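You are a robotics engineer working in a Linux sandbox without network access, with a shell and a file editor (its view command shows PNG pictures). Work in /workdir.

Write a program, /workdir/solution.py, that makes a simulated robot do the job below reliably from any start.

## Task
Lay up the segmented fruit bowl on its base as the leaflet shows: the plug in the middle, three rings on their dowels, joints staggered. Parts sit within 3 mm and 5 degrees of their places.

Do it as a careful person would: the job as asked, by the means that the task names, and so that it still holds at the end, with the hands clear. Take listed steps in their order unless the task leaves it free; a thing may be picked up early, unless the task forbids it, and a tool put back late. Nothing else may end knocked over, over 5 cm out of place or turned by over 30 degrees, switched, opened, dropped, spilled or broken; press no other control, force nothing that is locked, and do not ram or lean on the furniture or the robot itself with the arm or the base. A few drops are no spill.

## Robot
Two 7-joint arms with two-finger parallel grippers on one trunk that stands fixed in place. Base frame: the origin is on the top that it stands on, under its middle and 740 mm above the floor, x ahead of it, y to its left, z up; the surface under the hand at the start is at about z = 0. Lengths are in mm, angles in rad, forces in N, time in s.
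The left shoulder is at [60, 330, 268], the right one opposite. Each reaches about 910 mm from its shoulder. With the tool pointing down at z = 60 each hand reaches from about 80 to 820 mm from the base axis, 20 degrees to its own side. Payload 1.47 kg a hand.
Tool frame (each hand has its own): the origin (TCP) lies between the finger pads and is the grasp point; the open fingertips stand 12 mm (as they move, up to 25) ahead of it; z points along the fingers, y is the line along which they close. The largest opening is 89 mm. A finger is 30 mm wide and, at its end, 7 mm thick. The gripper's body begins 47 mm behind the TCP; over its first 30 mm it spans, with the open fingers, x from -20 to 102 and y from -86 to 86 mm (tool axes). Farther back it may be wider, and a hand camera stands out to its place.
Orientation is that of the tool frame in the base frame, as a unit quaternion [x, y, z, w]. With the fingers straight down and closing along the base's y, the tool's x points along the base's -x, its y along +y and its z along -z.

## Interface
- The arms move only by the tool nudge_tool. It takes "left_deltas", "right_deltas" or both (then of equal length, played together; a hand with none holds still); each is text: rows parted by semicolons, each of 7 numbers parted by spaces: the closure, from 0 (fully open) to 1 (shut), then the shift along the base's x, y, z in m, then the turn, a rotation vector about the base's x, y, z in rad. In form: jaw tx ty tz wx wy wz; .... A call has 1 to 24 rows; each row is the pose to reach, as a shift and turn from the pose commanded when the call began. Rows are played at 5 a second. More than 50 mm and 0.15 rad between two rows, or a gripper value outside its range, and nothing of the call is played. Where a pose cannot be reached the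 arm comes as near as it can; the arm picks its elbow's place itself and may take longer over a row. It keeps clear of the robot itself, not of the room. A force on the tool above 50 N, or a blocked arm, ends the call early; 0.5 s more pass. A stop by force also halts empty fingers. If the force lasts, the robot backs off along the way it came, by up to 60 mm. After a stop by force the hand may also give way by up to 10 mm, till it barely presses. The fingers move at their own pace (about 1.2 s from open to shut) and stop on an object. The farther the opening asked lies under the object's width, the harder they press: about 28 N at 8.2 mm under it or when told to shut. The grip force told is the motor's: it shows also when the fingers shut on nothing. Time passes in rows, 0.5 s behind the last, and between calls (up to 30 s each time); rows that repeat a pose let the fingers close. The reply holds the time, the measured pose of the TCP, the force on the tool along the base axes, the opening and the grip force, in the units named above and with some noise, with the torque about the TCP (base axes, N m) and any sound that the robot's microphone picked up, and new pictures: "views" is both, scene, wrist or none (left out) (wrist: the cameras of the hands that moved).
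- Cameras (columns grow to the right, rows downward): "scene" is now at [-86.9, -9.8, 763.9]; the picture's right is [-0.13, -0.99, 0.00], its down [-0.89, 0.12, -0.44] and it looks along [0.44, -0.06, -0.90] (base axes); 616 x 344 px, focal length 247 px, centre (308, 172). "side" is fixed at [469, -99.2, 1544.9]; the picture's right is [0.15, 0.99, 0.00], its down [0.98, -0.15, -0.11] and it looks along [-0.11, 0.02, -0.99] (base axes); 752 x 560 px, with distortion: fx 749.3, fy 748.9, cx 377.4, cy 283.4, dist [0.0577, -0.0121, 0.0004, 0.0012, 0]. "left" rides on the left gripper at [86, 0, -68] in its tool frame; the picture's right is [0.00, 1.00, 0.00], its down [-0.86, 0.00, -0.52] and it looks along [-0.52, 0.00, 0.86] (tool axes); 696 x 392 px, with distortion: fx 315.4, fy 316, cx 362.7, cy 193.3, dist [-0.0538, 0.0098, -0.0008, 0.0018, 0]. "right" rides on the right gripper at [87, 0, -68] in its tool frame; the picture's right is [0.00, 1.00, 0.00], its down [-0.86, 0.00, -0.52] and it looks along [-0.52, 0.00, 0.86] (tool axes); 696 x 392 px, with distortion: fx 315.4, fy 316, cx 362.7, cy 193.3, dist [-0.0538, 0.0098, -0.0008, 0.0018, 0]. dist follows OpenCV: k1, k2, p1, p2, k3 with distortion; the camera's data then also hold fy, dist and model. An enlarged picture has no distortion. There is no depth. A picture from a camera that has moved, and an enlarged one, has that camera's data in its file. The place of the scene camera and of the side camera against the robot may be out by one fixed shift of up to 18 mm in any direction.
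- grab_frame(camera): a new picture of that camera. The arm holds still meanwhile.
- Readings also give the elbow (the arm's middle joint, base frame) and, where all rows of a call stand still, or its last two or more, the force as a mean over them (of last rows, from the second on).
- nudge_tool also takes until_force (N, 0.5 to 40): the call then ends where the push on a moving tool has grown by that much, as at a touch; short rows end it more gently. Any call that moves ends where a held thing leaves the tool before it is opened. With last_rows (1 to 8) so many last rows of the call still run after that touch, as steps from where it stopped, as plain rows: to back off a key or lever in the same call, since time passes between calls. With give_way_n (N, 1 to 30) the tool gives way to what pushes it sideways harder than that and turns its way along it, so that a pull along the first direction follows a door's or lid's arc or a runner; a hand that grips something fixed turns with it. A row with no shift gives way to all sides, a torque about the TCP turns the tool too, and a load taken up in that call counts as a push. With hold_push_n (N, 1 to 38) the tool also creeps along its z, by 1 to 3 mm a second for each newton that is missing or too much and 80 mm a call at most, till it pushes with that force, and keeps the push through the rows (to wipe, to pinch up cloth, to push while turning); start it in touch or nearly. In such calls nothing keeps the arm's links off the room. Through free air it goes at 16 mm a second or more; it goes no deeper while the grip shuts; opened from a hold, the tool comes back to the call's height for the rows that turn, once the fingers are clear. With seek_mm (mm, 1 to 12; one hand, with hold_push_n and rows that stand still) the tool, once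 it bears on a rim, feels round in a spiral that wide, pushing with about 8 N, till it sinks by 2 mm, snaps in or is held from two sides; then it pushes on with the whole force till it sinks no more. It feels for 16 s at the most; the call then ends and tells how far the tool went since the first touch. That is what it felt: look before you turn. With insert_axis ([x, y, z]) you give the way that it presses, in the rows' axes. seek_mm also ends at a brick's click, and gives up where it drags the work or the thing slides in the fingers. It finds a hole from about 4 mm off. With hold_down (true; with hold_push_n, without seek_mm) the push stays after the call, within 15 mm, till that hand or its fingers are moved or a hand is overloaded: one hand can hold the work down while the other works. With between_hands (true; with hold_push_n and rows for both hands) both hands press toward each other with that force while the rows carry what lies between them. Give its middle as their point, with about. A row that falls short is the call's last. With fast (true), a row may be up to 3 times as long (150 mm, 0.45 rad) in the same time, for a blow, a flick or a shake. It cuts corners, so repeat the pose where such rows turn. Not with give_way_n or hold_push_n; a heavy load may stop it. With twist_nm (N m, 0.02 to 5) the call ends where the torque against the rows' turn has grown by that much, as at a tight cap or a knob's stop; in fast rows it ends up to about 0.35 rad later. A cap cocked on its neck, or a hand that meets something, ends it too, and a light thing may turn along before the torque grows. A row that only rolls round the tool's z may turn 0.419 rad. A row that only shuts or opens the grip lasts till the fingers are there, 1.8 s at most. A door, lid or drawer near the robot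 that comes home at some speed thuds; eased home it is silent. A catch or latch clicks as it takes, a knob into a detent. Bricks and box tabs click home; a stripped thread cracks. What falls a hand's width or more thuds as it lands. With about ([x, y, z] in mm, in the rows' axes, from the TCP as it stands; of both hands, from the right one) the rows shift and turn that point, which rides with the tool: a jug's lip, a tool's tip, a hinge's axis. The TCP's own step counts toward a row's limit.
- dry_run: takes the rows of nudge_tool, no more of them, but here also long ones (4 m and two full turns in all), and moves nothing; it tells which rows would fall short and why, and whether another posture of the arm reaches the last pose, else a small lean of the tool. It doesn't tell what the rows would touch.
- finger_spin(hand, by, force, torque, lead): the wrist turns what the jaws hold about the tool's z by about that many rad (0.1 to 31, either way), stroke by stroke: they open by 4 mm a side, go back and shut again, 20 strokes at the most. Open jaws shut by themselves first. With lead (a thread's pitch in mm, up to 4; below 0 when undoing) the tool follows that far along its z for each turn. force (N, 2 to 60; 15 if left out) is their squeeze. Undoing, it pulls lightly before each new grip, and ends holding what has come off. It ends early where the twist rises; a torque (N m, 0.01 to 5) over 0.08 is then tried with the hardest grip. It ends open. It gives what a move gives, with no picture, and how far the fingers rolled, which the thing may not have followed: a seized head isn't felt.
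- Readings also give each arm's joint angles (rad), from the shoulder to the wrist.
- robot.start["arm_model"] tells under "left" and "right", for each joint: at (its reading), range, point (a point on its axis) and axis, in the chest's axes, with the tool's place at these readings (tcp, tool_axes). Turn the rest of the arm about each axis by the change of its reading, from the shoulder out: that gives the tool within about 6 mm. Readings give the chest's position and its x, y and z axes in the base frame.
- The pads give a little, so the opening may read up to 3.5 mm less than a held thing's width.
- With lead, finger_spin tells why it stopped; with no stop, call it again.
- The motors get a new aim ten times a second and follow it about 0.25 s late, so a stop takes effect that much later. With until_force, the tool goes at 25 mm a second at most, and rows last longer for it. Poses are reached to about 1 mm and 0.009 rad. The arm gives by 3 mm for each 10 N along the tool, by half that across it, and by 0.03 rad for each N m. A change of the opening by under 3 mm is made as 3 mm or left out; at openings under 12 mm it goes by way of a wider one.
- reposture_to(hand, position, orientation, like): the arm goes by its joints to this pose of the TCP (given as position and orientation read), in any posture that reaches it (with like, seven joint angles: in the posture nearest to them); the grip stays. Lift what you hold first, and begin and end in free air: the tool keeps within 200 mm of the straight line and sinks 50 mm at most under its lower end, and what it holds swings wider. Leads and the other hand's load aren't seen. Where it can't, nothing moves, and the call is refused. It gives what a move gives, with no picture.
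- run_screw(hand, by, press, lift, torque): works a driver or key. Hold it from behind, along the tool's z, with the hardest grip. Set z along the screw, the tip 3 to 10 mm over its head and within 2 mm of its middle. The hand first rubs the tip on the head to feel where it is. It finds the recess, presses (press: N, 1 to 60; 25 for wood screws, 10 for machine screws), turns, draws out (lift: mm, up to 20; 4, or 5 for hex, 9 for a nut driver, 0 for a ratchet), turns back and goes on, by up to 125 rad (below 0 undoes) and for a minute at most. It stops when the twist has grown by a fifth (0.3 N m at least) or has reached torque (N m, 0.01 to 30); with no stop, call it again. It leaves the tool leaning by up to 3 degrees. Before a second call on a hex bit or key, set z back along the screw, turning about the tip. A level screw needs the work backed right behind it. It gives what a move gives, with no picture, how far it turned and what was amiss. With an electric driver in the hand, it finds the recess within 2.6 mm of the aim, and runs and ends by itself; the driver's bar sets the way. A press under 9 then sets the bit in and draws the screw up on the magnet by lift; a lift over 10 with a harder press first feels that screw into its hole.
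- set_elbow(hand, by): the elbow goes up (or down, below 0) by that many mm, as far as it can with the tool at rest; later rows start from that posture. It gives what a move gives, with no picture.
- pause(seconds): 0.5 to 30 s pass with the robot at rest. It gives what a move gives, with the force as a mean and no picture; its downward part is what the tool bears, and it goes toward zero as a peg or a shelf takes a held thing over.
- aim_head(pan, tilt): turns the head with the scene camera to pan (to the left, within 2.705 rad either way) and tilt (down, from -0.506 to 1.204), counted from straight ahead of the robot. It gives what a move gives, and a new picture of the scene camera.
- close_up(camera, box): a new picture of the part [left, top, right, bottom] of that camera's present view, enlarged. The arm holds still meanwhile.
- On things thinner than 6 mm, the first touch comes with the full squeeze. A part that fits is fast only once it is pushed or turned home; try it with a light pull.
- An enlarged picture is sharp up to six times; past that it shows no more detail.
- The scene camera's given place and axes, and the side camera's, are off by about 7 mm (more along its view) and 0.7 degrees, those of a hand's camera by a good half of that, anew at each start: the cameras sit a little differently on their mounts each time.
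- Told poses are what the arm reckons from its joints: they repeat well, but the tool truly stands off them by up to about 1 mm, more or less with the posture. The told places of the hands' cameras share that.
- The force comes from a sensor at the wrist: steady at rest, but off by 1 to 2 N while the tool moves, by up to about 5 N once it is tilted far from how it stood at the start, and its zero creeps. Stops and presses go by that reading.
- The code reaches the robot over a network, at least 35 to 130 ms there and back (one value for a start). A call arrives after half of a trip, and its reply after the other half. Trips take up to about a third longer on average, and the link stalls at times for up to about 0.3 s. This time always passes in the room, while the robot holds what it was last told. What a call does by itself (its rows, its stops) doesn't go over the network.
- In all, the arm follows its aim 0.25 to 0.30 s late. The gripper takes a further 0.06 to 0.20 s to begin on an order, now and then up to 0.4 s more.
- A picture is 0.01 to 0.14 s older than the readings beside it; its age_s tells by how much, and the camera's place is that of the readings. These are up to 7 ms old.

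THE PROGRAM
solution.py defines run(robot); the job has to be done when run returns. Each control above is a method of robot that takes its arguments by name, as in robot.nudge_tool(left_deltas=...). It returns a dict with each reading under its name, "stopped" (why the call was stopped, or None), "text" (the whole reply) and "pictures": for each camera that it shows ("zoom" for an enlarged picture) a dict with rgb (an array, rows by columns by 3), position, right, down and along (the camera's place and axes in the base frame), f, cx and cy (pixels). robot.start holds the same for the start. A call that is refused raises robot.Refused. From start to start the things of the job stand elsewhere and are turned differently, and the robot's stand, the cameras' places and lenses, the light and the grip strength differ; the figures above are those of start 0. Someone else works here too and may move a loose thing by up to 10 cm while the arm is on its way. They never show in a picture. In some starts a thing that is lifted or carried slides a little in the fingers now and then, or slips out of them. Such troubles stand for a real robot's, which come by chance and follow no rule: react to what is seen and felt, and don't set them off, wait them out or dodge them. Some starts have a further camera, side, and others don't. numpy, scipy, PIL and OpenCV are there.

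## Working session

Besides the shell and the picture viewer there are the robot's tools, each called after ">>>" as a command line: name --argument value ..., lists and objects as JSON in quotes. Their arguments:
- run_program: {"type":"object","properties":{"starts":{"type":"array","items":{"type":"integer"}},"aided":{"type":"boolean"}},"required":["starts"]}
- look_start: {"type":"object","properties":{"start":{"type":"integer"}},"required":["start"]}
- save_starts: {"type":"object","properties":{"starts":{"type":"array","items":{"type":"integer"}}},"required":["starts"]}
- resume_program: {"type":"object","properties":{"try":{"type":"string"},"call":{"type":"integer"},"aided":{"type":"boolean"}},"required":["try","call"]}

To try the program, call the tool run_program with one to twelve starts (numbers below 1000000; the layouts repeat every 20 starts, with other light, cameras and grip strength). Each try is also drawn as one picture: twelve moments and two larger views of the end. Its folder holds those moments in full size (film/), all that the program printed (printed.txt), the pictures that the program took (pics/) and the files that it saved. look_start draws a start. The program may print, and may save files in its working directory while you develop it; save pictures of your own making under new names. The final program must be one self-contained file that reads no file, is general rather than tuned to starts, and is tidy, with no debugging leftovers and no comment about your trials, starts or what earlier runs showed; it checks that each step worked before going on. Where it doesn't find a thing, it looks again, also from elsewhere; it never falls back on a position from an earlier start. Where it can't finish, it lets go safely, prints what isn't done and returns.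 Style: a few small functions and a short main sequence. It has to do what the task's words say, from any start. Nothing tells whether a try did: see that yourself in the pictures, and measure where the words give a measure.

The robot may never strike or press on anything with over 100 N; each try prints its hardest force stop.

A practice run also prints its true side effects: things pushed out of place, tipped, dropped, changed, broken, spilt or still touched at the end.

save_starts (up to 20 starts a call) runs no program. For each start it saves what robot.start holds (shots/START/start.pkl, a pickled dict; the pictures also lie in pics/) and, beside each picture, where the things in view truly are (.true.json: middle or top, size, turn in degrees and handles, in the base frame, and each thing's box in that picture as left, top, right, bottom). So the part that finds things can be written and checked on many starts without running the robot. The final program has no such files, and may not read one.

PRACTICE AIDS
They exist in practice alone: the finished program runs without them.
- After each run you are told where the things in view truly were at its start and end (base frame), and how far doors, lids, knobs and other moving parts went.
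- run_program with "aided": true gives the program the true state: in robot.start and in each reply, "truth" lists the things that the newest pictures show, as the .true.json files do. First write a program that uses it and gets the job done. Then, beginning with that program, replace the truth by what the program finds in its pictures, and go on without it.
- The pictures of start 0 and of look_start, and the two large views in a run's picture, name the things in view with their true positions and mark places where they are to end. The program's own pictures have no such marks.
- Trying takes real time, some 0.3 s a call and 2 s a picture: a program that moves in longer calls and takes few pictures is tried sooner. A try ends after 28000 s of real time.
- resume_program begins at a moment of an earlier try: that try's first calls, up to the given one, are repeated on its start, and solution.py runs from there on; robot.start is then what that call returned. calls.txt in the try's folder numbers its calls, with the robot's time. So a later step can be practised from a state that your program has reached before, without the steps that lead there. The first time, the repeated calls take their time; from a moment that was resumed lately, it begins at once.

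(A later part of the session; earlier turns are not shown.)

```bash
cd /workdir && cat work/p4_task.py
```

```text
# ---------------------------------------------------------------- the workshop

class Shop:
    """What is known of the bench, and the arms' ways over it."""

    def __init__(self, robot):
        self.robot, self.arms = robot, [Arm(robot, "left"), Arm(robot, "right")]
        self.base = Thing("base", np.eye(4))
        self.room = Room(self.base, [arm.foot for arm in self.arms])
        self.leaflet, self.laid, self.loose, self.tried = None, [], [], []

    @property
    def bowl(self):
        return [self.base, *self.laid]

    def other(self, arm):
        return self.arms[arm is self.arms[0]]

    def obstacles(self, arm=None, but=None):
        """All that is in the way of this arm, or of either, but one loose part."""
        berths = [Berth(self.other(arm), self.other(arm).joints)] if arm else []
        return [self.room, self.leaflet, *berths, *self.bowl, *(part for part in self.loose if part is not but)]

    def seats(self, name):
        kind = KINDS[name]
        return [Thing(name, self.base.pose @ pose(z=kind.seat, yaw=kind.turn + 90 * index))
                for index in range(kind.count)]

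    def free_seats(self, name):
        return [seat for seat in self.seats(name) if all(norm(seat.middle - part.middle) > 5 for part in self.laid)]

    def missing(self):
        names = [part.name for part in self.laid + self.loose + [arm.load for arm in self.arms if arm.load]]
        return [name for name in ORDER if names.count(name) < KINDS[name].count]

    def failures(self, hand):
        """How often something was tried in vain with the hand at about this pose."""
        return sum(norm(offset(hand, other)) < 12 for other in self.tried)

    def go(self, arm, goal):
        arm.run(arm.travel(arm.course(), [goal], arm.body(), self.obstacles(arm)).legs)

    def tuck(self, arm):
        """Turn the elbow to where it has room; the hand stays."""
        obstacles = self.obstacles(arm)
        if arm.elbow_room(arm.course(), obstacles) < 40:
            with contextlib.suppress(Setback, IndexError):
                arm.run(arm.swing(arm.course(), arm.postures(arm.pose, obstacles)[0].joints, arm.body(), obstacles).legs)

    def park(self, arm):
        """Bring the arm to its own side of the bowl, high up."""
        place = np.array([470, self.base.pose[1, 3] + arm.sign * 400, 320])
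        if norm(arm.pose[:3, 3] - place) > 45:
            self.tuck(arm)
            self.go(arm, pose(*place, bearing(place - arm.foot) + 180))

    def view(self, arm, target, turn, distance):
        """A picture of the target; turn is the hand's, from pointing away from the arm's foot."""
        self.park(self.other(arm))
        above = pose(*target, bearing(target - arm.foot) + turn)
        self.go(arm, above @ pose(86 - 0.42 * distance, 0, 0.91 * distance - 68))
        return arm.look()

    def note(self, view, thorough=False):
        """Bring the loose parts up to date with a view; if thorough, look for missing ones in any pose."""
        blockers = [*self.bowl, self.leaflet]
        found = find_parts(view, blockers, self.loose)
        self.loose = [part for part in self.loose if view.shares(part, blockers)[1] < 0.15]
        self.adopt(found)
        for name in self.missing() if thorough else ():
            self.adopt(find_tumbled(view, name, blockers + self.loose))

    def adopt(self, parts):
        for part in parts:
            rivals = [old for old in self.loose if old.overlaps(part)]
            if all(part.trust > old.trust - 0.3 for old in rivals):
                self.loose = [old for old in self.loose if old not in rivals] + [part]


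def locate_base(shop):
    """Find the base roughly, in the pictures at hand or else by looking round."""
    def pictures():
        yield from (shop.robot.start["pictures"][camera] for camera in ("scene", "left", "right"))
        for arm in shop.arms:
            goal = pose(*arm.foot + (280, 0, 340), 180)
            arm.reposture(goal, arm.postures(goal, [shop.base])[0].joints)
        for pan in (0, 0.4, -0.4):
            yield shop.robot.aim_head(pan=pan, tilt=1.05)["pictures"]["scene"]

    base = next(filter(None, (find_base(View(picture)) for picture in pictures())), None)
    if base is None:
        raise Stuck("the base was not found")
    shop.base.pose = base.pose
    shop.leaflet = Leaflet(pose(*base.pose[:2, 3]) @ pose(160), 1.6 * LEAFLET_WIDTH)


def calibrate_camera(shop, arm):
    """Look at the bare base from several sides, to place both it and the hand's camera exactly."""
    sightings = []
    for turn, distance in ((60, 330), (140, 230), (220, 220), (300, 330), (260, 280), (180, 260), (100, 280)):
        with contextlib.suppress(Setback):
            view = shop.view(arm, shop.base.pose[:3, 3] + (0, 0, 50), 180 + arm.sign * (turn - 180), distance)
            base = find_base(view, FREE)
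            if base and norm(base.middle - shop.base.middle) < 60:
                sightings.append((view, base))
        if len(sightings) >= 4:
            trim, where, error = calibrate(sightings)
            if error < 1.2:
                arm.trim, shop.base.pose = trim, where
                return [View(view.picture, trim, *view.fingers) for view, _ in sightings]
    raise Stuck(f"the {arm.side} camera could not be set by the base")


def locate_leaflet(shop):
    for arm, turn in itertools.product(shop.arms[::-1], (55, 180, 305)):
        with contextlib.suppress(Setback):
            view = shop.view(arm, shop.base.pose[:3, 3] + (70, 0, 0), 180 + arm.sign * (turn - 180), 440)
            leaflet = find_leaflet(view, shop.base)
            if leaflet:
                shop.leaflet = leaflet
                return view
    raise Stuck("the leaflet was not found")


def search(shop, near=None):
    """Look over the mat, from other sides in each round, till no part is missing."""
    middle = shop.base.pose[:3, 3] * (0, 1, 0)
    targets = [middle + (x, side * y, 0) for side in (-1, 1) for x, y in ((450, 330), (150, 420), (130, 130))]
    if near is not None:
        targets = [near * (1, 1, 0)] + sorted(targets, key=lambda target: norm(target - near))
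    for turns, distance in (((180, 110, 250), 420), ((80, 280, 150), 330), ((280, 80, 210), 330)):
        for target in targets:
            if not shop.missing():
                return
            for arm, turn in itertools.product(sorted(shop.arms, key=lambda arm: norm(target - arm.foot)), turns):
                with contextlib.suppress(Setback):
                    shop.note(shop.view(arm, target, turn, distance), thorough=True)
                    break


def get_bearings(shop):
    """Find the base, set the hands' cameras by it, and find the leaflet and the parts."""
    locate_base(shop)
    views = [view for arm in shop.arms for view in calibrate_camera(shop, arm)]
    for view in views + [locate_leaflet(shop)]:
        shop.note(view)
    search(shop)


# ---------------------------------------------------------------- choosing

# where a held part waits, from its place: outward, to pass between its neighbours, and up
OUTWARD, OVER_RING, OVER_DOWELS = 3, 50, DOWEL_HEIGHT + 2.5
STANDOFF = 200  # how far a hand waits from a part that the other one holds out


def over(place, height):
    return place.pose @ pose(OUTWARD if place.kind.inner else 0, 0, height)


def pick_course(shop, arm, grasp):
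    """The imagined course that takes a part off the mat. Its last legs: in, out from under the rim, up."""
    hand, obstacles = grasp.part.pose @ grasp.grip.pose, shop.obstacles(arm, grasp.part)
    course = arm.travel(arm.course(), [hand @ pose(z=HOVER), hand], hand_hull(grasp.opening), obstacles)
    lifted = arm.straight(course, shifted(hand, grasp.pull), laden(grasp.grip), obstacles, 1)
    lifted = arm.straight(lifted, shifted(lifted.pose, (0, 0, 45)), laden(grasp.grip), obstacles, 1)
    return lifted._replace(legs=course.legs[:-1])


def set_courses(shop, arm, course, grip, places, obstacles):
    """Those places that a held part can be brought to, each with the legs to well over it."""
    def strain(place):
        hand = place.pose @ grip.pose
        turn = (numbers(hand)[3] - bearing(hand[:3, 3] - arm.foot)) % 360
        return abs(turn - 180) // 110 + shop.failures(hand)

    places = sorted([place for place in places if 200 < norm(place.middle - arm.foot) < 700][:40], key=strain)[:12]
    errands = [[over(place, height) @ grip.pose for height in (OVER_RING, OVER_DOWELS)] for place in places]
    for number, found in arm.travels(course._replace(legs=[]), errands, laden(grip), obstacles):
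        yield places[number], found.legs[:-1]


def seat_places(shop, name):
    seats = shop.free_seats(name)
    return [slid(seat, angle) for seat in seats for angle in range(0, 360, 40)] if name == "plug" else seats


def spare_places(shop, part):
    """Roomy places on the mat, from which the part will be easy to take later; best first."""
    base, others = shop.base.pose[:3, 3], shop.obstacles(but=part) + shop.seats("large")
    middles = lattice(range(150, 600, 30), base[1] + np.arange(-480, 481, 30), (0,))
    reach = np.min([norm(middles - arm.foot, axis=1) for arm in shop.arms], 0)
    middles = middles[(reach < 560) & (norm(middles - base, axis=1) > 215)
                      & (clearance(middles[:, None] + [(0, 0, 100), (0, 0, 200)], others[:2]) > 150)]
    shape, places = Thing(part.name, pose(-part.pivot[0])), []
    for yaw in range(0, 360, 45):
        gaps = clearance(middles[:, None] + moved(pose(yaw=yaw), shape.layer(10)), others)
        places += [(norm(middle - part.middle) / 20 - min(gap, 65), pose(*middle, yaw) @ shape.pose)
                   for middle, gap in zip(middles, gaps) if gap > 30]
    return [Thing(part.name, where) for _, where in sorted(places, key=lambda place: place[0])[:400]]


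def choose(shop, parts, places, square):
    """The best arm and grasp for bringing one of the parts to one of the places, or None."""
    options = [(grasp.cost + abs(norm(part.middle - arm.foot) - 400) / 150
                + 4 * shop.failures(part.pose @ grasp.grip.pose), arm, grasp)
               for part in parts for grasp in grasps(part, shop.obstacles(but=part), shop.base.middle, square)
               for arm in shop.arms if norm(part.middle - arm.foot) < 880]
    for _, arm, grasp in sorted(options, key=lambda option: option[0]):
        with contextlib.suppress(Setback):
            course = pick_course(shop, arm, grasp)
            if any(set_courses(shop, arm, course, grasp.grip, places, shop.obstacles(arm, grasp.part))
                   if from_top(grasp.grip) else partners(grasp.grip)):
                return arm, grasp._replace(grip=grasp.grip._replace(square=square)), course.legs
    return None


def hemmed_in(shop, part):
    """Whether the growing bowl would keep the hands from taking this part when its turn comes."""
    if part.name == "plug" or norm(part.middle - shop.base.middle) > 220:
        return False
    rings = [seat for name in ORDER[:ORDER.index(part.name) + 1] for seat in shop.seats(name)]
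    return not any(grasps(part, [shop.room, shop.leaflet, shop.base, *rings], shop.base.middle, True))


def choices(shop, name):
    """What to pick up next, best first: to clear the bowl's way, to lay, or to bring within easy reach."""
    parts = [part for part in shop.loose if part.name == name]
    for part in shop.loose:
        if hemmed_in(shop, part):
            yield choose(shop, [part], spare_places(shop, part), False)
    yield choose(shop, parts, seat_places(shop, name), True)
    neighbours = [other for other in shop.loose
                  if other not in parts and any(norm(other.middle - part.middle) < 130 for part in parts)]
    for part in parts + neighbours:
        yield choose(shop, [part], spare_places(shop, part), False)
        if part.name == "plug" and not part.flat:  # either end of it may come up
            part.pose = part.pose @ pose(z=part.kind.height, roll=180)
            yield choose(shop, [part], spare_places(shop, part), False)


def meetings(shop, giver):
    """Poses in the air, clear of the bowl where possible, for handing over the held part; with the other grip."""
    spots = lattice((330, 420), range(-240, 241, 80), (170, 250))
    spots = sorted(spots, key=lambda spot: spot[2] + abs(spot[1]) / 4 - min(norm((spot - shop.base.middle)[:2]), 230))
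    middle = pose(*-giver.held().pivot)
    for grip in itertools.islice(partners(giver.load), 4):
        apart, up = (giver.load.pose[:3, 2] + sign * grip.pose[:3, 2] for sign in (-1, 1))
        level = np.eye(4)
        level[:3, :3] = [axis / norm(axis) for axis in (apart, np.cross(up, apart), up)]
        for spot, turn in itertools.product(spots, (0, 30, -30)):
            yield pose(*spot, giver.sign * (90 + turn)) @ level @ middle, grip


def meeting_courses(shop, giver, taker):
    """The taker's grip, and the legs of both arms, for the first meeting that has room."""
    fixed = shop.obstacles()
    for where, grip in meetings(shop, giver):
        given, taken, hull = where @ giver.load.pose, where @ grip.pose, hand_hull(round(grip.width + 13))
        with contextlib.suppress(Setback):
            if taker.postures(taken, fixed):
                offer = giver.travel(giver.course(), [given], giver.body(), shop.obstacles(giver))
                giver.straight(offer, given @ pose(z=STANDOFF), hull, fixed)
                obstacles = [*fixed[:2], Berth(giver, offer.joints), *fixed[2:]]
                wait = taker.travel(taker.course(), [taken @ pose(z=STANDOFF)], hull, obstacles)
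                taker.straight(wait, taken, hull, fixed)
                return grip, offer.legs, wait.legs
    raise Stuck(f"there is no room to turn a {giver.load.name} part over")


# ---------------------------------------------------------------- handling

def agree(part, other, shift):
    """Whether two sightings are of one part that lies much the same way."""
    turn = norm(offset(part.pose, other.pose)[3:])
    return part.name == other.name and norm(part.middle - other.middle) < shift and turn < 2 * shift


def look_closely(shop, arm, part):
    """The part as it lies under the hand now."""
    part.trust = -np.inf
    shop.note(arm.look())
    shop.loose = [other for other in shop.loose if other is not part]
    for other in shop.loose:
        if agree(part, other, 10):
            return other
    raise Setback(f"a {part.name} part is not where it was")


def between_fingers(shop, arm, part):
    """Whether the part still lies where the open fingers have come down; corrects its pose."""
    seen = Thing(part.name, part.pose)
    if refit(arm.look(), seen, shop.bowl[:1], (2.5, 1.5, 1)) < 0.5 or not agree(part, seen, 3.5):
        return False
    part.pose = seen.pose
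    return True


def take(shop, arm, grasp, legs):
    """Go over the part, look at it again, and pick it up."""
    shop.tried.append(grasp.part.pose @ grasp.grip.pose)
    arm.grip(grasp.opening)
    arm.run(legs)
    part = look_closely(shop, arm, grasp.part)
    hand = part.pose @ grasp.grip.pose
    arm.straight(arm.course(), hand, arm.body(), shop.obstacles(arm, part), 1.5)
    if not arm.allows(hand):
        arm.barred.append(arm.pose)
        raise Setback("the robot is in its own way")
    arm.move(hand @ pose(z=HOVER - 25))
    if not (arm.feel(hand) and between_fingers(shop, arm, part) and arm.clasp(part, grasp.grip)):
        arm.move(hand @ pose(z=HOVER))
        look_closely(shop, arm, part)
        raise Setback(f"a {part.name} part was not gripped")
    shop.loose.remove(part)
    if grasp.pull.any():
        arm.feel(shifted(arm.pose, grasp.pull + (0, 0, 0.5)))
    arm.feel(shifted(arm.pose, (0, 0, 45)), 15)


def hand_over(shop, giver):
    """Let the other hand take a part that had tumbled, from its top side."""
    taker = shop.other(giver)
    grip, offer, wait = meeting_courses(shop, giver, taker)
    giver.run(offer)
    taker.grip(grip.width + 13)
    taker.run(wait)
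    taker.move(giver.held().pose @ grip.pose @ pose(z=HOVER))
    seen = fit_held(taker.look(), giver.held(), giver.pose @ pose(z=-16), [Fingers(giver.pose, giver.opening)])
    if seen.support > 0.5:
        giver.load = giver.load._replace(pose=inv(seen.pose) @ giver.pose)
    hand = giver.held().pose @ grip.pose
    taker.move(hand @ pose(z=HOVER - 25))
    if not (taker.feel(hand) and taker.clasp(giver.held(), grip._replace(square=False))):
        taker.move(hand @ pose(z=STANDOFF))
        giver.barred.append(giver.pose @ pose(z=STANDOFF))
        shop.park(taker)
        raise Setback(f"a {grip.name} part was not handed over")
    giver.release(STANDOFF * giver.pose[:3, 2])
    shop.park(giver)


def carry(shop, arm, places):
    """Bring the held part to just over the best of the places. Gives that place, or None."""
    for place, legs in set_courses(shop, arm, arm.course(), arm.load, places, shop.obstacles(arm)):
        shop.tried.append(place.pose @ arm.load.pose)
        arm.run(legs)
        return place
    return None


def put_down(shop, arm):
    """Put the held part on a roomy place of the mat."""
    place = carry(shop, arm, spare_places(shop, arm.held()))
    if place is None:
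        raise Stuck("there is no place to put a part down")
    arm.feel(place.pose @ pose(z=-3) @ arm.load.pose, 5, 4)
    place.pose = pose(*arm.held().pose[:2, 3], 0, numbers(place.pose)[3])
    shop.loose.append(place if place.kind.inner else slid(place, -numbers(place.pose)[3]))
    arm.release()


def sight(shop, arm, seat):
    """The seat as one picture of both the held part and the bowl shows it; renews the grip's pose."""
    view = arm.look()
    held = fit_held(view, arm.held(), arm.pose @ pose(z=-16), shop.bowl[-3:])
    below = shop.bowl[-8:]
    bowl = fit(view, below, STEADY, [Thing(seat.name, held.pose)], (3, 2, 1.5, 1, 1))
    if min(held.support, bowl.support) < 0.4:
        raise Setback(f"a {seat.name} part and its seat do not show well enough")
    arm.load = arm.load._replace(pose=inv(held.pose) @ arm.pose)
    return Thing(seat.name, bowl.pose @ inv(below[0].pose) @ seat.pose)


def insert(shop, arm, seat):
    """Lower the held part onto its seat. Gives how high it stands there, or None if it is not in."""
    target = sight(shop, arm, seat)
    arm.feel(over(target, OVER_DOWELS) @ arm.load.pose, 6)
    target = sight(shop, arm, seat)
    arm.feel(target.pose @ pose(z=OVER_DOWELS) @ arm.load.pose, 6)
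    arm.feel(target.pose @ pose(z=-2) @ arm.load.pose, 12, 1.5)
    target = sight(shop, arm, seat)
    misses = moved(inv(target.pose) @ arm.held().pose, seat.mouths) - seat.mouths
    height = misses[:, 2].mean()
    depth = DOWEL_HEIGHT if seat.kind.inner else KINDS["base"].height - seat.kind.seat
    entered = height < depth - 1.3 and np.ptp(misses[:, 2]) < 2.5 and norm(misses[:, :2], axis=1).max() < 2.2
    return height if entered else None


def press_home(arm, seat):
    """Press a part that sits tight down with the shut fingers. Gives how high it is then felt to stand."""
    spot = seat.mouths.mean(0) + (4 if seat.kind.inner else 0, 0, seat.kind.height + tip_reach(0))
    home = pose(*moved(seat.pose, spot), numbers(arm.pose)[3])
    arm.move(home @ pose(z=22))
    arm.grip(0)
    for force in (20, 29, 38, 38, None):
        arm.feel(home @ pose(z=-5), 4, 2)
        height = arm.pose[2, 3] - home[2, 3]
        if height < 1.2 or force is None:
            break
        arm.press(force)
        arm.move(arm.pose @ pose(z=25))
    arm.move(home @ pose(z=55))
    return height


def seated(shop, view, seat):
    """Whether the view shows a part on this seat."""
    others = [thing for thing in shop.bowl[-8:] if thing is not seat]
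    seen = fit(view, [seat], STEADY, others, (3, 2, 1.5, 1))
    return seen.support > 0.55 and norm(Thing(seat.name, seen.pose).middle - seat.middle) < 4


def confirm(shop, arm, seat):
    """See that the part stays on its seat with the hand off; if in doubt, from other sides too."""
    if seated(shop, arm.look(), seat):
        return
    for turn in (180, 110, 250):
        with contextlib.suppress(Setback):
            if seated(shop, shop.view(arm, seat.middle, turn, 230), seat):
                return
    shop.laid.remove(seat)
    raise Setback(f"a {seat.name} part did not stay on its seat")


def lay(shop, arm):
    """Put the held part on a free seat. Tells whether it went in."""
    seat = carry(shop, arm, seat_places(shop, arm.load.name))
    for _ in range(4 if seat else 0):
        height = insert(shop, arm, seat)
        if height is not None:
            arm.release()
            shop.laid.append(seat)
            if height > 1.2 and press_home(arm, seat) > 2.5:
                raise Stuck(f"a {seat.name} part does not go all the way down")
            confirm(shop, arm, seat)
            return True
        arm.feel(shifted(arm.pose, (0, 0, seat.pose[2, 3] + 36 - arm.held().pose[2, 3])), 25)
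    return False


def advance(shop, name):
    """One step toward the next part of this kind lying on its seat."""
    for arm in shop.arms:
        if arm.load:
            if not from_top(arm.load):
                hand_over(shop, arm)
            elif not (arm.load.square and lay(shop, arm)):
                put_down(shop, arm)
            return
    for arm in shop.arms:
        with contextlib.suppress(Setback):
            shop.park(arm)
    choice = next(filter(None, choices(shop, name)), None)
    if choice is None:
        raise Stuck(f"no {name} part was found within reach")
    take(shop, *choice)


def lay_all(shop, name):
    for _ in range(60):
        if not shop.free_seats(name):
            return
        try:
            advance(shop, name)
        except Setback as setback:
            print(setback)
            if not any(arm.load for arm in shop.arms):
                search(shop, min((arm.pose[:3, 3] for arm in shop.arms), key=lambda place: place[2]))
    raise Stuck(f"the {name} parts could not be laid")


def withdraw(shop):
    """Put down what is still held, and take the hands away from the bowl."""
    for arm in shop.arms:
        with contextlib.suppress(Setback, Stuck):
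            if arm.load and from_top(arm.load):
                put_down(shop, arm)
        with contextlib.suppress(Setback):
            if arm.load:
                arm.feel(shifted(arm.pose, (0, 0, -arm.pose[2, 3])), 5)
                arm.release()
        with contextlib.suppress(Setback):
            if shop.leaflet:
                shop.park(arm)


def run(robot):
    shop = Shop(robot)
    try:
        get_bearings(shop)
        for name in ORDER:
            lay_all(shop, name)
    except (Stuck, robot.Refused) as trouble:
        left = ", ".join(f"{len(shop.free_seats(name))} {name}" for name in ORDER)
        print(f"Not done: {trouble}. Parts still to be laid: {left}.")
    withdraw(shop)
```

```bash
cd /workdir && cat work/p3_motion.py
```

```text
# ---------------------------------------------------------------- moving

LINK_RADIUS, FULL_OPENING, HOVER = 50, 88.9, 85
BERTH = 132  # what the robot keeps free round the middle line of the other arm
TIGHT, ROOMY = 2.5, 22  # least clearance of straight moves, and of swings
HEIGHTS, LEANS = (150, 200, 260, 340), (0, 15, 30, 45, 55)
# changes of the joints that raise the hand, draw it in, and turn the elbow to either side
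BENDS = np.array([(0, -0.1, 0, -0.25, 0, 0.3, 0), (0, -0.3, 0, 0.3, 0, 0, 0),
                  (-0.5, 0, 0.5, 0, 0, 0, 0), (0.5, 0, -0.5, 0, 0, 0, 0)])
# an imagined state of an arm, and the legs that lead there: (pose, joint angles or None if straight)
Course = namedtuple("Course", "pose joints legs")
# pose: the hand's, in the part's frame; square: fit for laying the part on the bowl
Grip = namedtuple("Grip", "name pose width square cost")
# pull: the shift that gets the part out from under the bowl's rim or the bracket of the head's pole
Grasp = namedtuple("Grasp", "part grip opening pull cost")


class Linkage:
    """The geometry of one arm, for planning its ways."""

    def __init__(self, start, side):
        self.side, self.sign = side, 1 if side == "left" else -1
        model = {key: np.array(value) for key, value in start["arm_model"][side].items()}
        self.rest, self.range, self.points = model["at"], model["range"].T, model["point"]
        self.axes = model["axis"] / norm(model["axis"], axis=1, keepdims=True)
        self.screws = np.zeros((7, 4, 4))
        self.screws[:, :3, :3] = np.cross(np.eye(3), self.axes[:, None])
        self.screws[:, :3, 3] = np.cross(self.points, self.axes)
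        self.chest, self.tool = pose(*start["chest position"]), pose(*model["tcp"])
        self.chest[:3, :3], self.tool[:3, :3] = np.transpose(start["chest axes"]), model["tool_axes"].T
        self.foot = moved(self.chest, self.points[0]) * (1, 1, 0)
        self.barred = []  # poses that the robot fell short of

    def chain(self, joints):
        """The hand's pose, and each joint's place and axis, at these joint angles (or rows of them)."""
        angles = (joints - self.rest)[..., None, None]
        turns = np.eye(4) + np.sin(angles) * self.screws + (1 - np.cos(angles)) * (self.screws @ self.screws)
        frames = np.stack(list(itertools.accumulate(np.moveaxis(turns, -3, 0), np.matmul, initial=self.chest))[1:], -3)
        points, axes = ((frames[..., :3, :3] @ vectors[..., None])[..., 0] for vectors in (self.points, self.axes))
        return frames[..., 6, :, :] @ self.tool @ FLIP, points + frames[..., :3, 3], axes

    def links(self, joints):
        """Middles of balls that fill the arm from the elbow on; elbow and wrist bulge outward."""
        points, axes = (np.moveaxis(vectors, -2, 0) for vectors in self.chain(joints)[1:])
        elbow, wrist = points[3] + 68 * self.sign * axes[3], points[5] + 50 * self.sign * axes[5]
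        waist = points[5] + 0.55 * axes[4] * ((points[3] - points[5]) * axes[4]).sum(-1, keepdims=True)
        return np.stack([*points[[2, 3, 5, 6]], *np.linspace(elbow, waist, 4), *np.linspace(wrist, waist, 4)], -2)

    def solve(self, joints, goal, free=1, spare=0):
        """The nearest joint angles for a pose, as the robot would choose them; free masks the joints."""
        for _ in range(14):
            hand, points, axes = self.chain(joints)
            miss = offset(hand, goal) * (1, 1, 1, 3.5, 3.5, 3.5)
            if norm(miss) < 0.5:
                joints = (joints + np.pi) % (2 * np.pi) - np.pi
                if (np.minimum(joints - self.range[0], self.range[1] - joints) > spare).all():
                    return joints
                break
            slopes = np.hstack([np.cross(axes, hand[:3, 3] - points), 200 * axes]) * np.reshape(free, (-1, 1))
            step = slopes @ np.linalg.solve(slopes.T @ slopes + 20 * np.eye(6), miss)
            joints = joints + step / max(1, 2 * abs(step).max())
        raise Setback("a pose is out of reach")

    def postures(self, goal, obstacles):
        """Courses that stand at the goal, with the elbow up and a little to either side; the roomiest first."""
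        turn, found = np.radians(bearing(goal[:3, 3] - self.foot)) * self.axes[0, 2], []
        for swivel in (0.3, -0.3, 0.8, -0.8):
            guess = np.array([turn - swivel, 0, swivel, 1.9, 0, 1.25, 0])
            hand, _, axes = self.chain(guess)
            guess[6] = np.radians(offset(hand, goal)[3:] @ axes[6])
            with contextlib.suppress(Setback):
                found.append(Course(goal, self.solve(guess, goal, np.arange(7) != 2, np.r_[[0.08] * 6, 0.27]), []))
        return sorted(found, key=lambda course: -min(self.elbow_room(course, obstacles), 40))

    def elbow_room(self, course, obstacles):
        return clearance(self.links(course.joints), obstacles) - LINK_RADIUS

    def straight(self, course, goal, body, obstacles, margin=TIGHT):
        """The course continued straight to the goal; body (points in the hand frame) must keep clear."""
        if norm(offset(course.pose, goal)) < 1:
            return course
        joints = np.array(list(itertools.accumulate(steps(course.pose, goal), self.solve, initial=course.joints)))
        hands = np.array([course.pose] + steps(course.pose, goal, 12))
        if (abs(np.diff(joints, axis=0)).max() > 0.6 or any(norm(offset(goal, bar)) < 25 for bar in self.barred)
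                or not keeps_clear(swept(hands, body), obstacles, margin)
                or not keeps_clear(self.links(joints), obstacles, LINK_RADIUS)):
            raise Setback(f"the {self.side} arm has no clear way")
        return Course(goal, joints[-1], course.legs + [(goal, None)])

    def swing(self, course, end, body, obstacles, bend=None):
        """The course continued to these joint angles, all joints turning evenly, or with a bend halfway."""
        corners = [course.joints, end] if bend is None else [course.joints, (course.joints + end) / 2 + bend, end]
        joints = np.vstack([course.joints, *spaced(corners, (14, 14, 8, 12, 8, 8, 4))])
        if not (keeps_clear(self.links(joints), obstacles, LINK_RADIUS)
                and keeps_clear(swept(self.chain(joints)[0], body), obstacles, ROOMY, strict=True)):
            raise Setback(f"the {self.side} arm has no clear way")
        stops = np.vstack(spaced(corners, [0.85] * 6 + [0]))
        return Course(self.chain(end)[0], end, course.legs + list(zip(self.chain(stops)[0], stops)))

    def exits(self, course, body, obstacles):
        """The course continued up to each of the heights in turn, and aside where the room is cramped."""
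        asides = np.vstack([np.zeros(3), polar(45, np.arange(0, 360, 30))])
        for height in HEIGHTS:
            with contextlib.suppress(Setback):
                course = self.straight(course, shifted(course.pose, (0, 0, max(0, height - course.pose[2, 3]))), body, obstacles)
            with contextlib.suppress(Setback):
                for _ in range(2):
                    hands = moved(course.pose, body) + asides[:, None]
                    gaps = np.minimum(clearance(hands, obstacles[:2]), clearance(hands, obstacles[2:3]) + 20)
                    if gaps[0] < 55:
                        course = self.straight(course, shifted(course.pose, asides[gaps.argmax()]), body, obstacles)
            yield course

    def travels(self, course, errands, body, obstacles):
        """For each errand (poses to go through straight) that can be run: its number, and the course."""
        starts = functools.cache(lambda: list(self.exits(course, body, obstacles)))
        for number, goals in enumerate(errands):
            if clearance(np.vstack([moved(goal, body) for goal in goals]), obstacles) < TIGHT:
                continue
            for end in self.postures(goals[-1], obstacles):
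                found = self.elbow_room(end, obstacles) > 0 and self.join(starts(), end, goals[0], body, obstacles)
                if found:
                    yield number, found
                    break

    def join(self, starts, end, before, body, obstacles):
        """The lowest clear course from one of the starts to the end, by way of a pose before it; or None."""
        with contextlib.suppress(Setback):
            backs = self.exits(self.straight(end, before, body, obstacles), body, obstacles)
            for start, back in zip(starts, backs):
                if clearance(np.vstack([moved(start.pose, body), moved(back.pose, body)]), obstacles) < ROOMY:
                    continue
                for bend in (None, *BENDS):
                    with contextlib.suppress(Setback):
                        across = self.swing(start, back.joints, body, obstacles, bend)
                        return end._replace(legs=across.legs + back.legs[-2::-1] + [(end.pose, None)])
        return None

    def travel(self, course, goals, body, obstacles):
        """The course continued up, across as low as is clear, and down through the goals."""
        for _, found in self.travels(course, [goals], body, obstacles):
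            return found
        raise Setback(f"the {self.side} arm has no clear way")


class Berth:
    """The room that the robot keeps free round an arm that stands at these joint angles."""

    def __init__(self, arm, joints):
        (hand, points, _), links = arm.chain(joints), arm.links(joints)
        self.line = np.vstack([np.linspace(points[0], points[2], 6), links, np.linspace(points[3], links[-1], 4),
                               np.linspace(points[6], hand[:3, 3], 4)])

    def distance(self, points):
        return cdist(points.reshape(-1, 3), self.line).min(1).reshape(points.shape[:-1]) - BERTH


class Arm(Linkage):
    """One arm with its hand and camera. load is the grip on the part that it holds, if any."""

    def __init__(self, robot, side):
        super().__init__(robot.start, side)
        self.robot, self.jaw, self.trim, self.load = robot, 0.0, np.eye(4), None
        self.read(robot.start)

    def read(self, reply):
        self.pose = pose(*reply[self.side + "_position"])
        self.pose[:3, :3] = Rotation.from_quat(reply[self.side + "_orientation"]).as_matrix() @ FLIP[:3, :3]
        self.joints = np.array(reply[self.side + "_joint angles"])
        self.opening = reply[self.side + "_grip_width"]
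        if self.load and self.opening < self.load.width - 5:
            name, self.load = self.load.name, None
            raise Setback(f"a {name} part slipped out of the {self.side} hand")
        return not reply["stopped"]

    def course(self):
        return Course(self.pose, self.joints, [])

    def body(self):
        return laden(self.load) if self.load else hand_hull(round(self.opening))

    def held(self):
        return Thing(self.load.name, self.pose @ inv(self.load.pose))

    def look(self):
        picture = self.robot.grab_frame(camera=self.side)["pictures"][self.side]
        return View(picture, self.trim, Fingers(self.pose, self.opening))

    def rows(self, poses):
        ways = [offset(self.pose, goal) * np.repeat((0.001, np.pi / 180), 3) for goal in poses]
        return {self.side + "_deltas": ";".join(" ".join(f"{value:.6f}" for value in (self.jaw, *way)) for way in ways)}

    def follow(self, poses, **options):
        """Go through the poses. Tells whether nothing stopped the arm."""
        return all(self.read(self.robot.nudge_tool(**self.rows(poses[first:first + 20]), views="none", **options))
                   for first in range(0, len(poses), 20))

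    def move(self, goal):
        return self.follow(steps(self.pose, goal))

    def feel(self, goal, force=10, pace=5):
        """Go slowly and straight to the goal. Tells whether nothing was in the way."""
        return self.follow(steps(self.pose, goal, pace), until_force=force)

    def press(self, force):
        self.follow([self.pose] * 8, hold_push_n=force)

    def grip(self, opening):
        self.jaw = float(np.clip(1 - opening / FULL_OPENING, 0, 1))
        self.follow([self.pose] * 3)

    def clasp(self, part, grip):
        """Shut the fingers on the part. Tells whether they hold it; if not, they open again."""
        opening = self.opening
        self.grip(0)
        if -4.5 < self.opening - grip.width < 2:
            self.load = grip._replace(pose=inv(part.pose) @ self.pose)
        else:
            self.grip(opening)
        return bool(self.load)

    def release(self, retreat=(0, 0, 55)):
        self.load = None
        self.grip(self.opening + 13)
        self.move(shifted(self.pose, retreat))

    def reposture(self, goal, joints):
        turn = Rotation.from_matrix((goal @ FLIP)[:3, :3]).as_quat()
        try:
            self.read(self.robot.reposture_to(hand=self.side, position=goal[:3, 3].tolist(),
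                                              orientation=turn.tolist(), like=joints.tolist()))
        except self.robot.Refused:
            hands = [self.pose, *self.chain(*spaced([self.joints, joints], 4))[0]]
            self.follow([step for start, end in zip(hands, hands[1:]) for step in steps(start, end)])

    def run(self, legs):
        for goal, joints in legs:
            if joints is not None:
                self.reposture(goal, joints)
            elif norm(offset(self.pose, goal)) > 2.5:
                self.move(goal)
            if norm(offset(self.pose, goal)) > 6:
                self.barred.append(goal)
                raise Setback(f"the {self.side} arm was stopped on its way")

    def allows(self, goal):
        """Whether the robot itself finds the straight way to the goal in reach and clear of its own body."""
        return "fall short" not in self.robot.dry_run(**self.rows(steps(self.pose, goal)))["text"]


def spaced(corners, density):
    """Joint angles from each corner to the next, about so many for each rad."""
    return [np.linspace(start, end, int((abs(end - start) * density).max()) + 2)[1:]
            for start, end in zip(corners, corners[1:])]


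def keeps_clear(points, obstacles, margin, strict=False):
    """Whether moving points keep the margin from all obstacles, or else come no nearer than at first."""
    middles = points.mean(1)
    sizes = norm(points - middles[:, None], axis=2).max(1)
    for obstacle in obstacles:
        if isinstance(obstacle, Thing) and points[..., 2].min() > obstacle.middle[2] + 60 + margin:
            continue
        near = obstacle.distance(middles) < sizes + margin
        gaps = obstacle.distance(points[near]).min(1)
        if near.any() and gaps.min() < (min(margin, gaps[0] - 0.5) if near[0] and not strict else margin):
            return False
    return True


@functools.cache
def grips(name):
    """Ways to hold a part, square or leaning: across its wall from either face, by its faces, or by a dowel."""
    kind, found = KINDS[name], []

    def add(tips, lean, width, cost, square=False):
        hand = tips @ pose(z=15 * np.sin(np.radians(lean)), pitch=lean) @ pose(z=tip_reach(width))
        found.append(Grip(name, hand, width, square, cost + lean / 10))

    if name == "plug":
        for turn, lean in itertools.product(range(0, 360, 20), LEANS):
            add(pose(z=3.5 if lean else 11.5, yaw=turn), lean, 2 * kind.outer, 0, lean == 0)
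        return found
    width = kind.outer - np.sqrt(kind.inner ** 2 - 15 ** 2)
    for along, turn, lean in itertools.product((0, -12, 12, -24, 24, -34, 34), (-90, 90), LEANS):
        ray, cost = pose(yaw=along), abs(along) / 12
        wall = ray @ pose(kind.outer - width / 2, 0, 3.5, turn)
        add(wall, lean, width, cost, abs(along) <= 12 and lean <= 15)
        for short in (0, 5):
            add(OVERTURN @ wall @ pose(z=short), lean, width, cost + short / 2)
            for radius, pitch in ((kind.outer - 19 + short, 90), (kind.inner + 19 - short, -90)):
                add(ray @ pose(radius, 0, kind.height / 2, 0, pitch) @ pose(yaw=turn), lean, kind.height, cost + short / 2)
    for foot, yaw, lean in itertools.product(Thing(name, None).dowels, range(0, 360, 45), (0, 30, 45)):
        add(pose(*foot + polar(-11 if lean else 0, yaw, 2.5), yaw), lean, 2 * DOWEL_RADIUS, 7)
    return found


def from_top(grip):
    """Whether a part that is held so can be put down upright."""
    return grip.pose[2, 2] > 0.5


def partners(grip):
    """The grips from the top by which the other hand can take over a part that is held so; best first."""
    def hull(one, play):
        return moved(one.pose, hand_hull(round(one.width + play)))

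    slack = np.where(hand_hull(0)[:, 2] > 40, 10, 3)
    for other in sorted(filter(from_top, grips(grip.name)), key=lambda other: other.cost):
        if other.width > 2 * DOWEL_RADIUS and -0.6 < other.pose[:3, 2] @ grip.pose[:3, 2] < 0.15 and all(
                (cdist(hull(grip, play), hull(other, 13 - play)) > slack[:, None] + slack).all() for play in (0, 13)):
            yield other


def laden(grip):
    """Points on the hand and on the part that it holds, in the hand frame."""
    return np.vstack([hand_hull(round(grip.width)), Thing(grip.name, inv(grip.pose)).hull()])


def grasps(part, obstacles, centre, square):
    """The grips that have room round a lying part; centre is the bowl's."""
    near = [thing for thing in obstacles if thing.distance(part.middle) < 260]
    outward = polar(1, bearing(min(part.middle - centre, part.middle, key=norm)))

    def room(start, end, body, things):
        return clearance(np.vstack([moved(step, body) for step in steps(start, end, 12)]), things)

    for grip, play in itertools.product(grips(part.name), (14, 8)):
        hand, opening = part.pose @ grip.pose, round(grip.width + play)
        if (square and not grip.square) or hand[2, 2] < 0.5:
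            continue
        empty, full = hand_hull(opening), laden(grip)
        if moved(hand, empty)[:, 2].min() < TIGHT:
            continue
        gap = room(hand @ pose(z=HOVER), hand, empty, near)
        if gap < TIGHT or room(hand @ pose(z=HOVER), hand, empty, [part]) < 1.5:
            continue
        for pull in (0, 15, 30, 45):
            out = shifted(hand, pull * outward)
            rising = room(out, shifted(out, (0, 0, 120)), full, near)
            if rising > TIGHT and room(hand, out, full, near) > 1:
                cost = max(0, 9 - min(gap, rising)) / 2 + (14 - play) / 6 + pull / 15
                yield Grasp(part, grip, opening, pull * outward, grip.cost + cost)
                if rising > 6:
                    break
```

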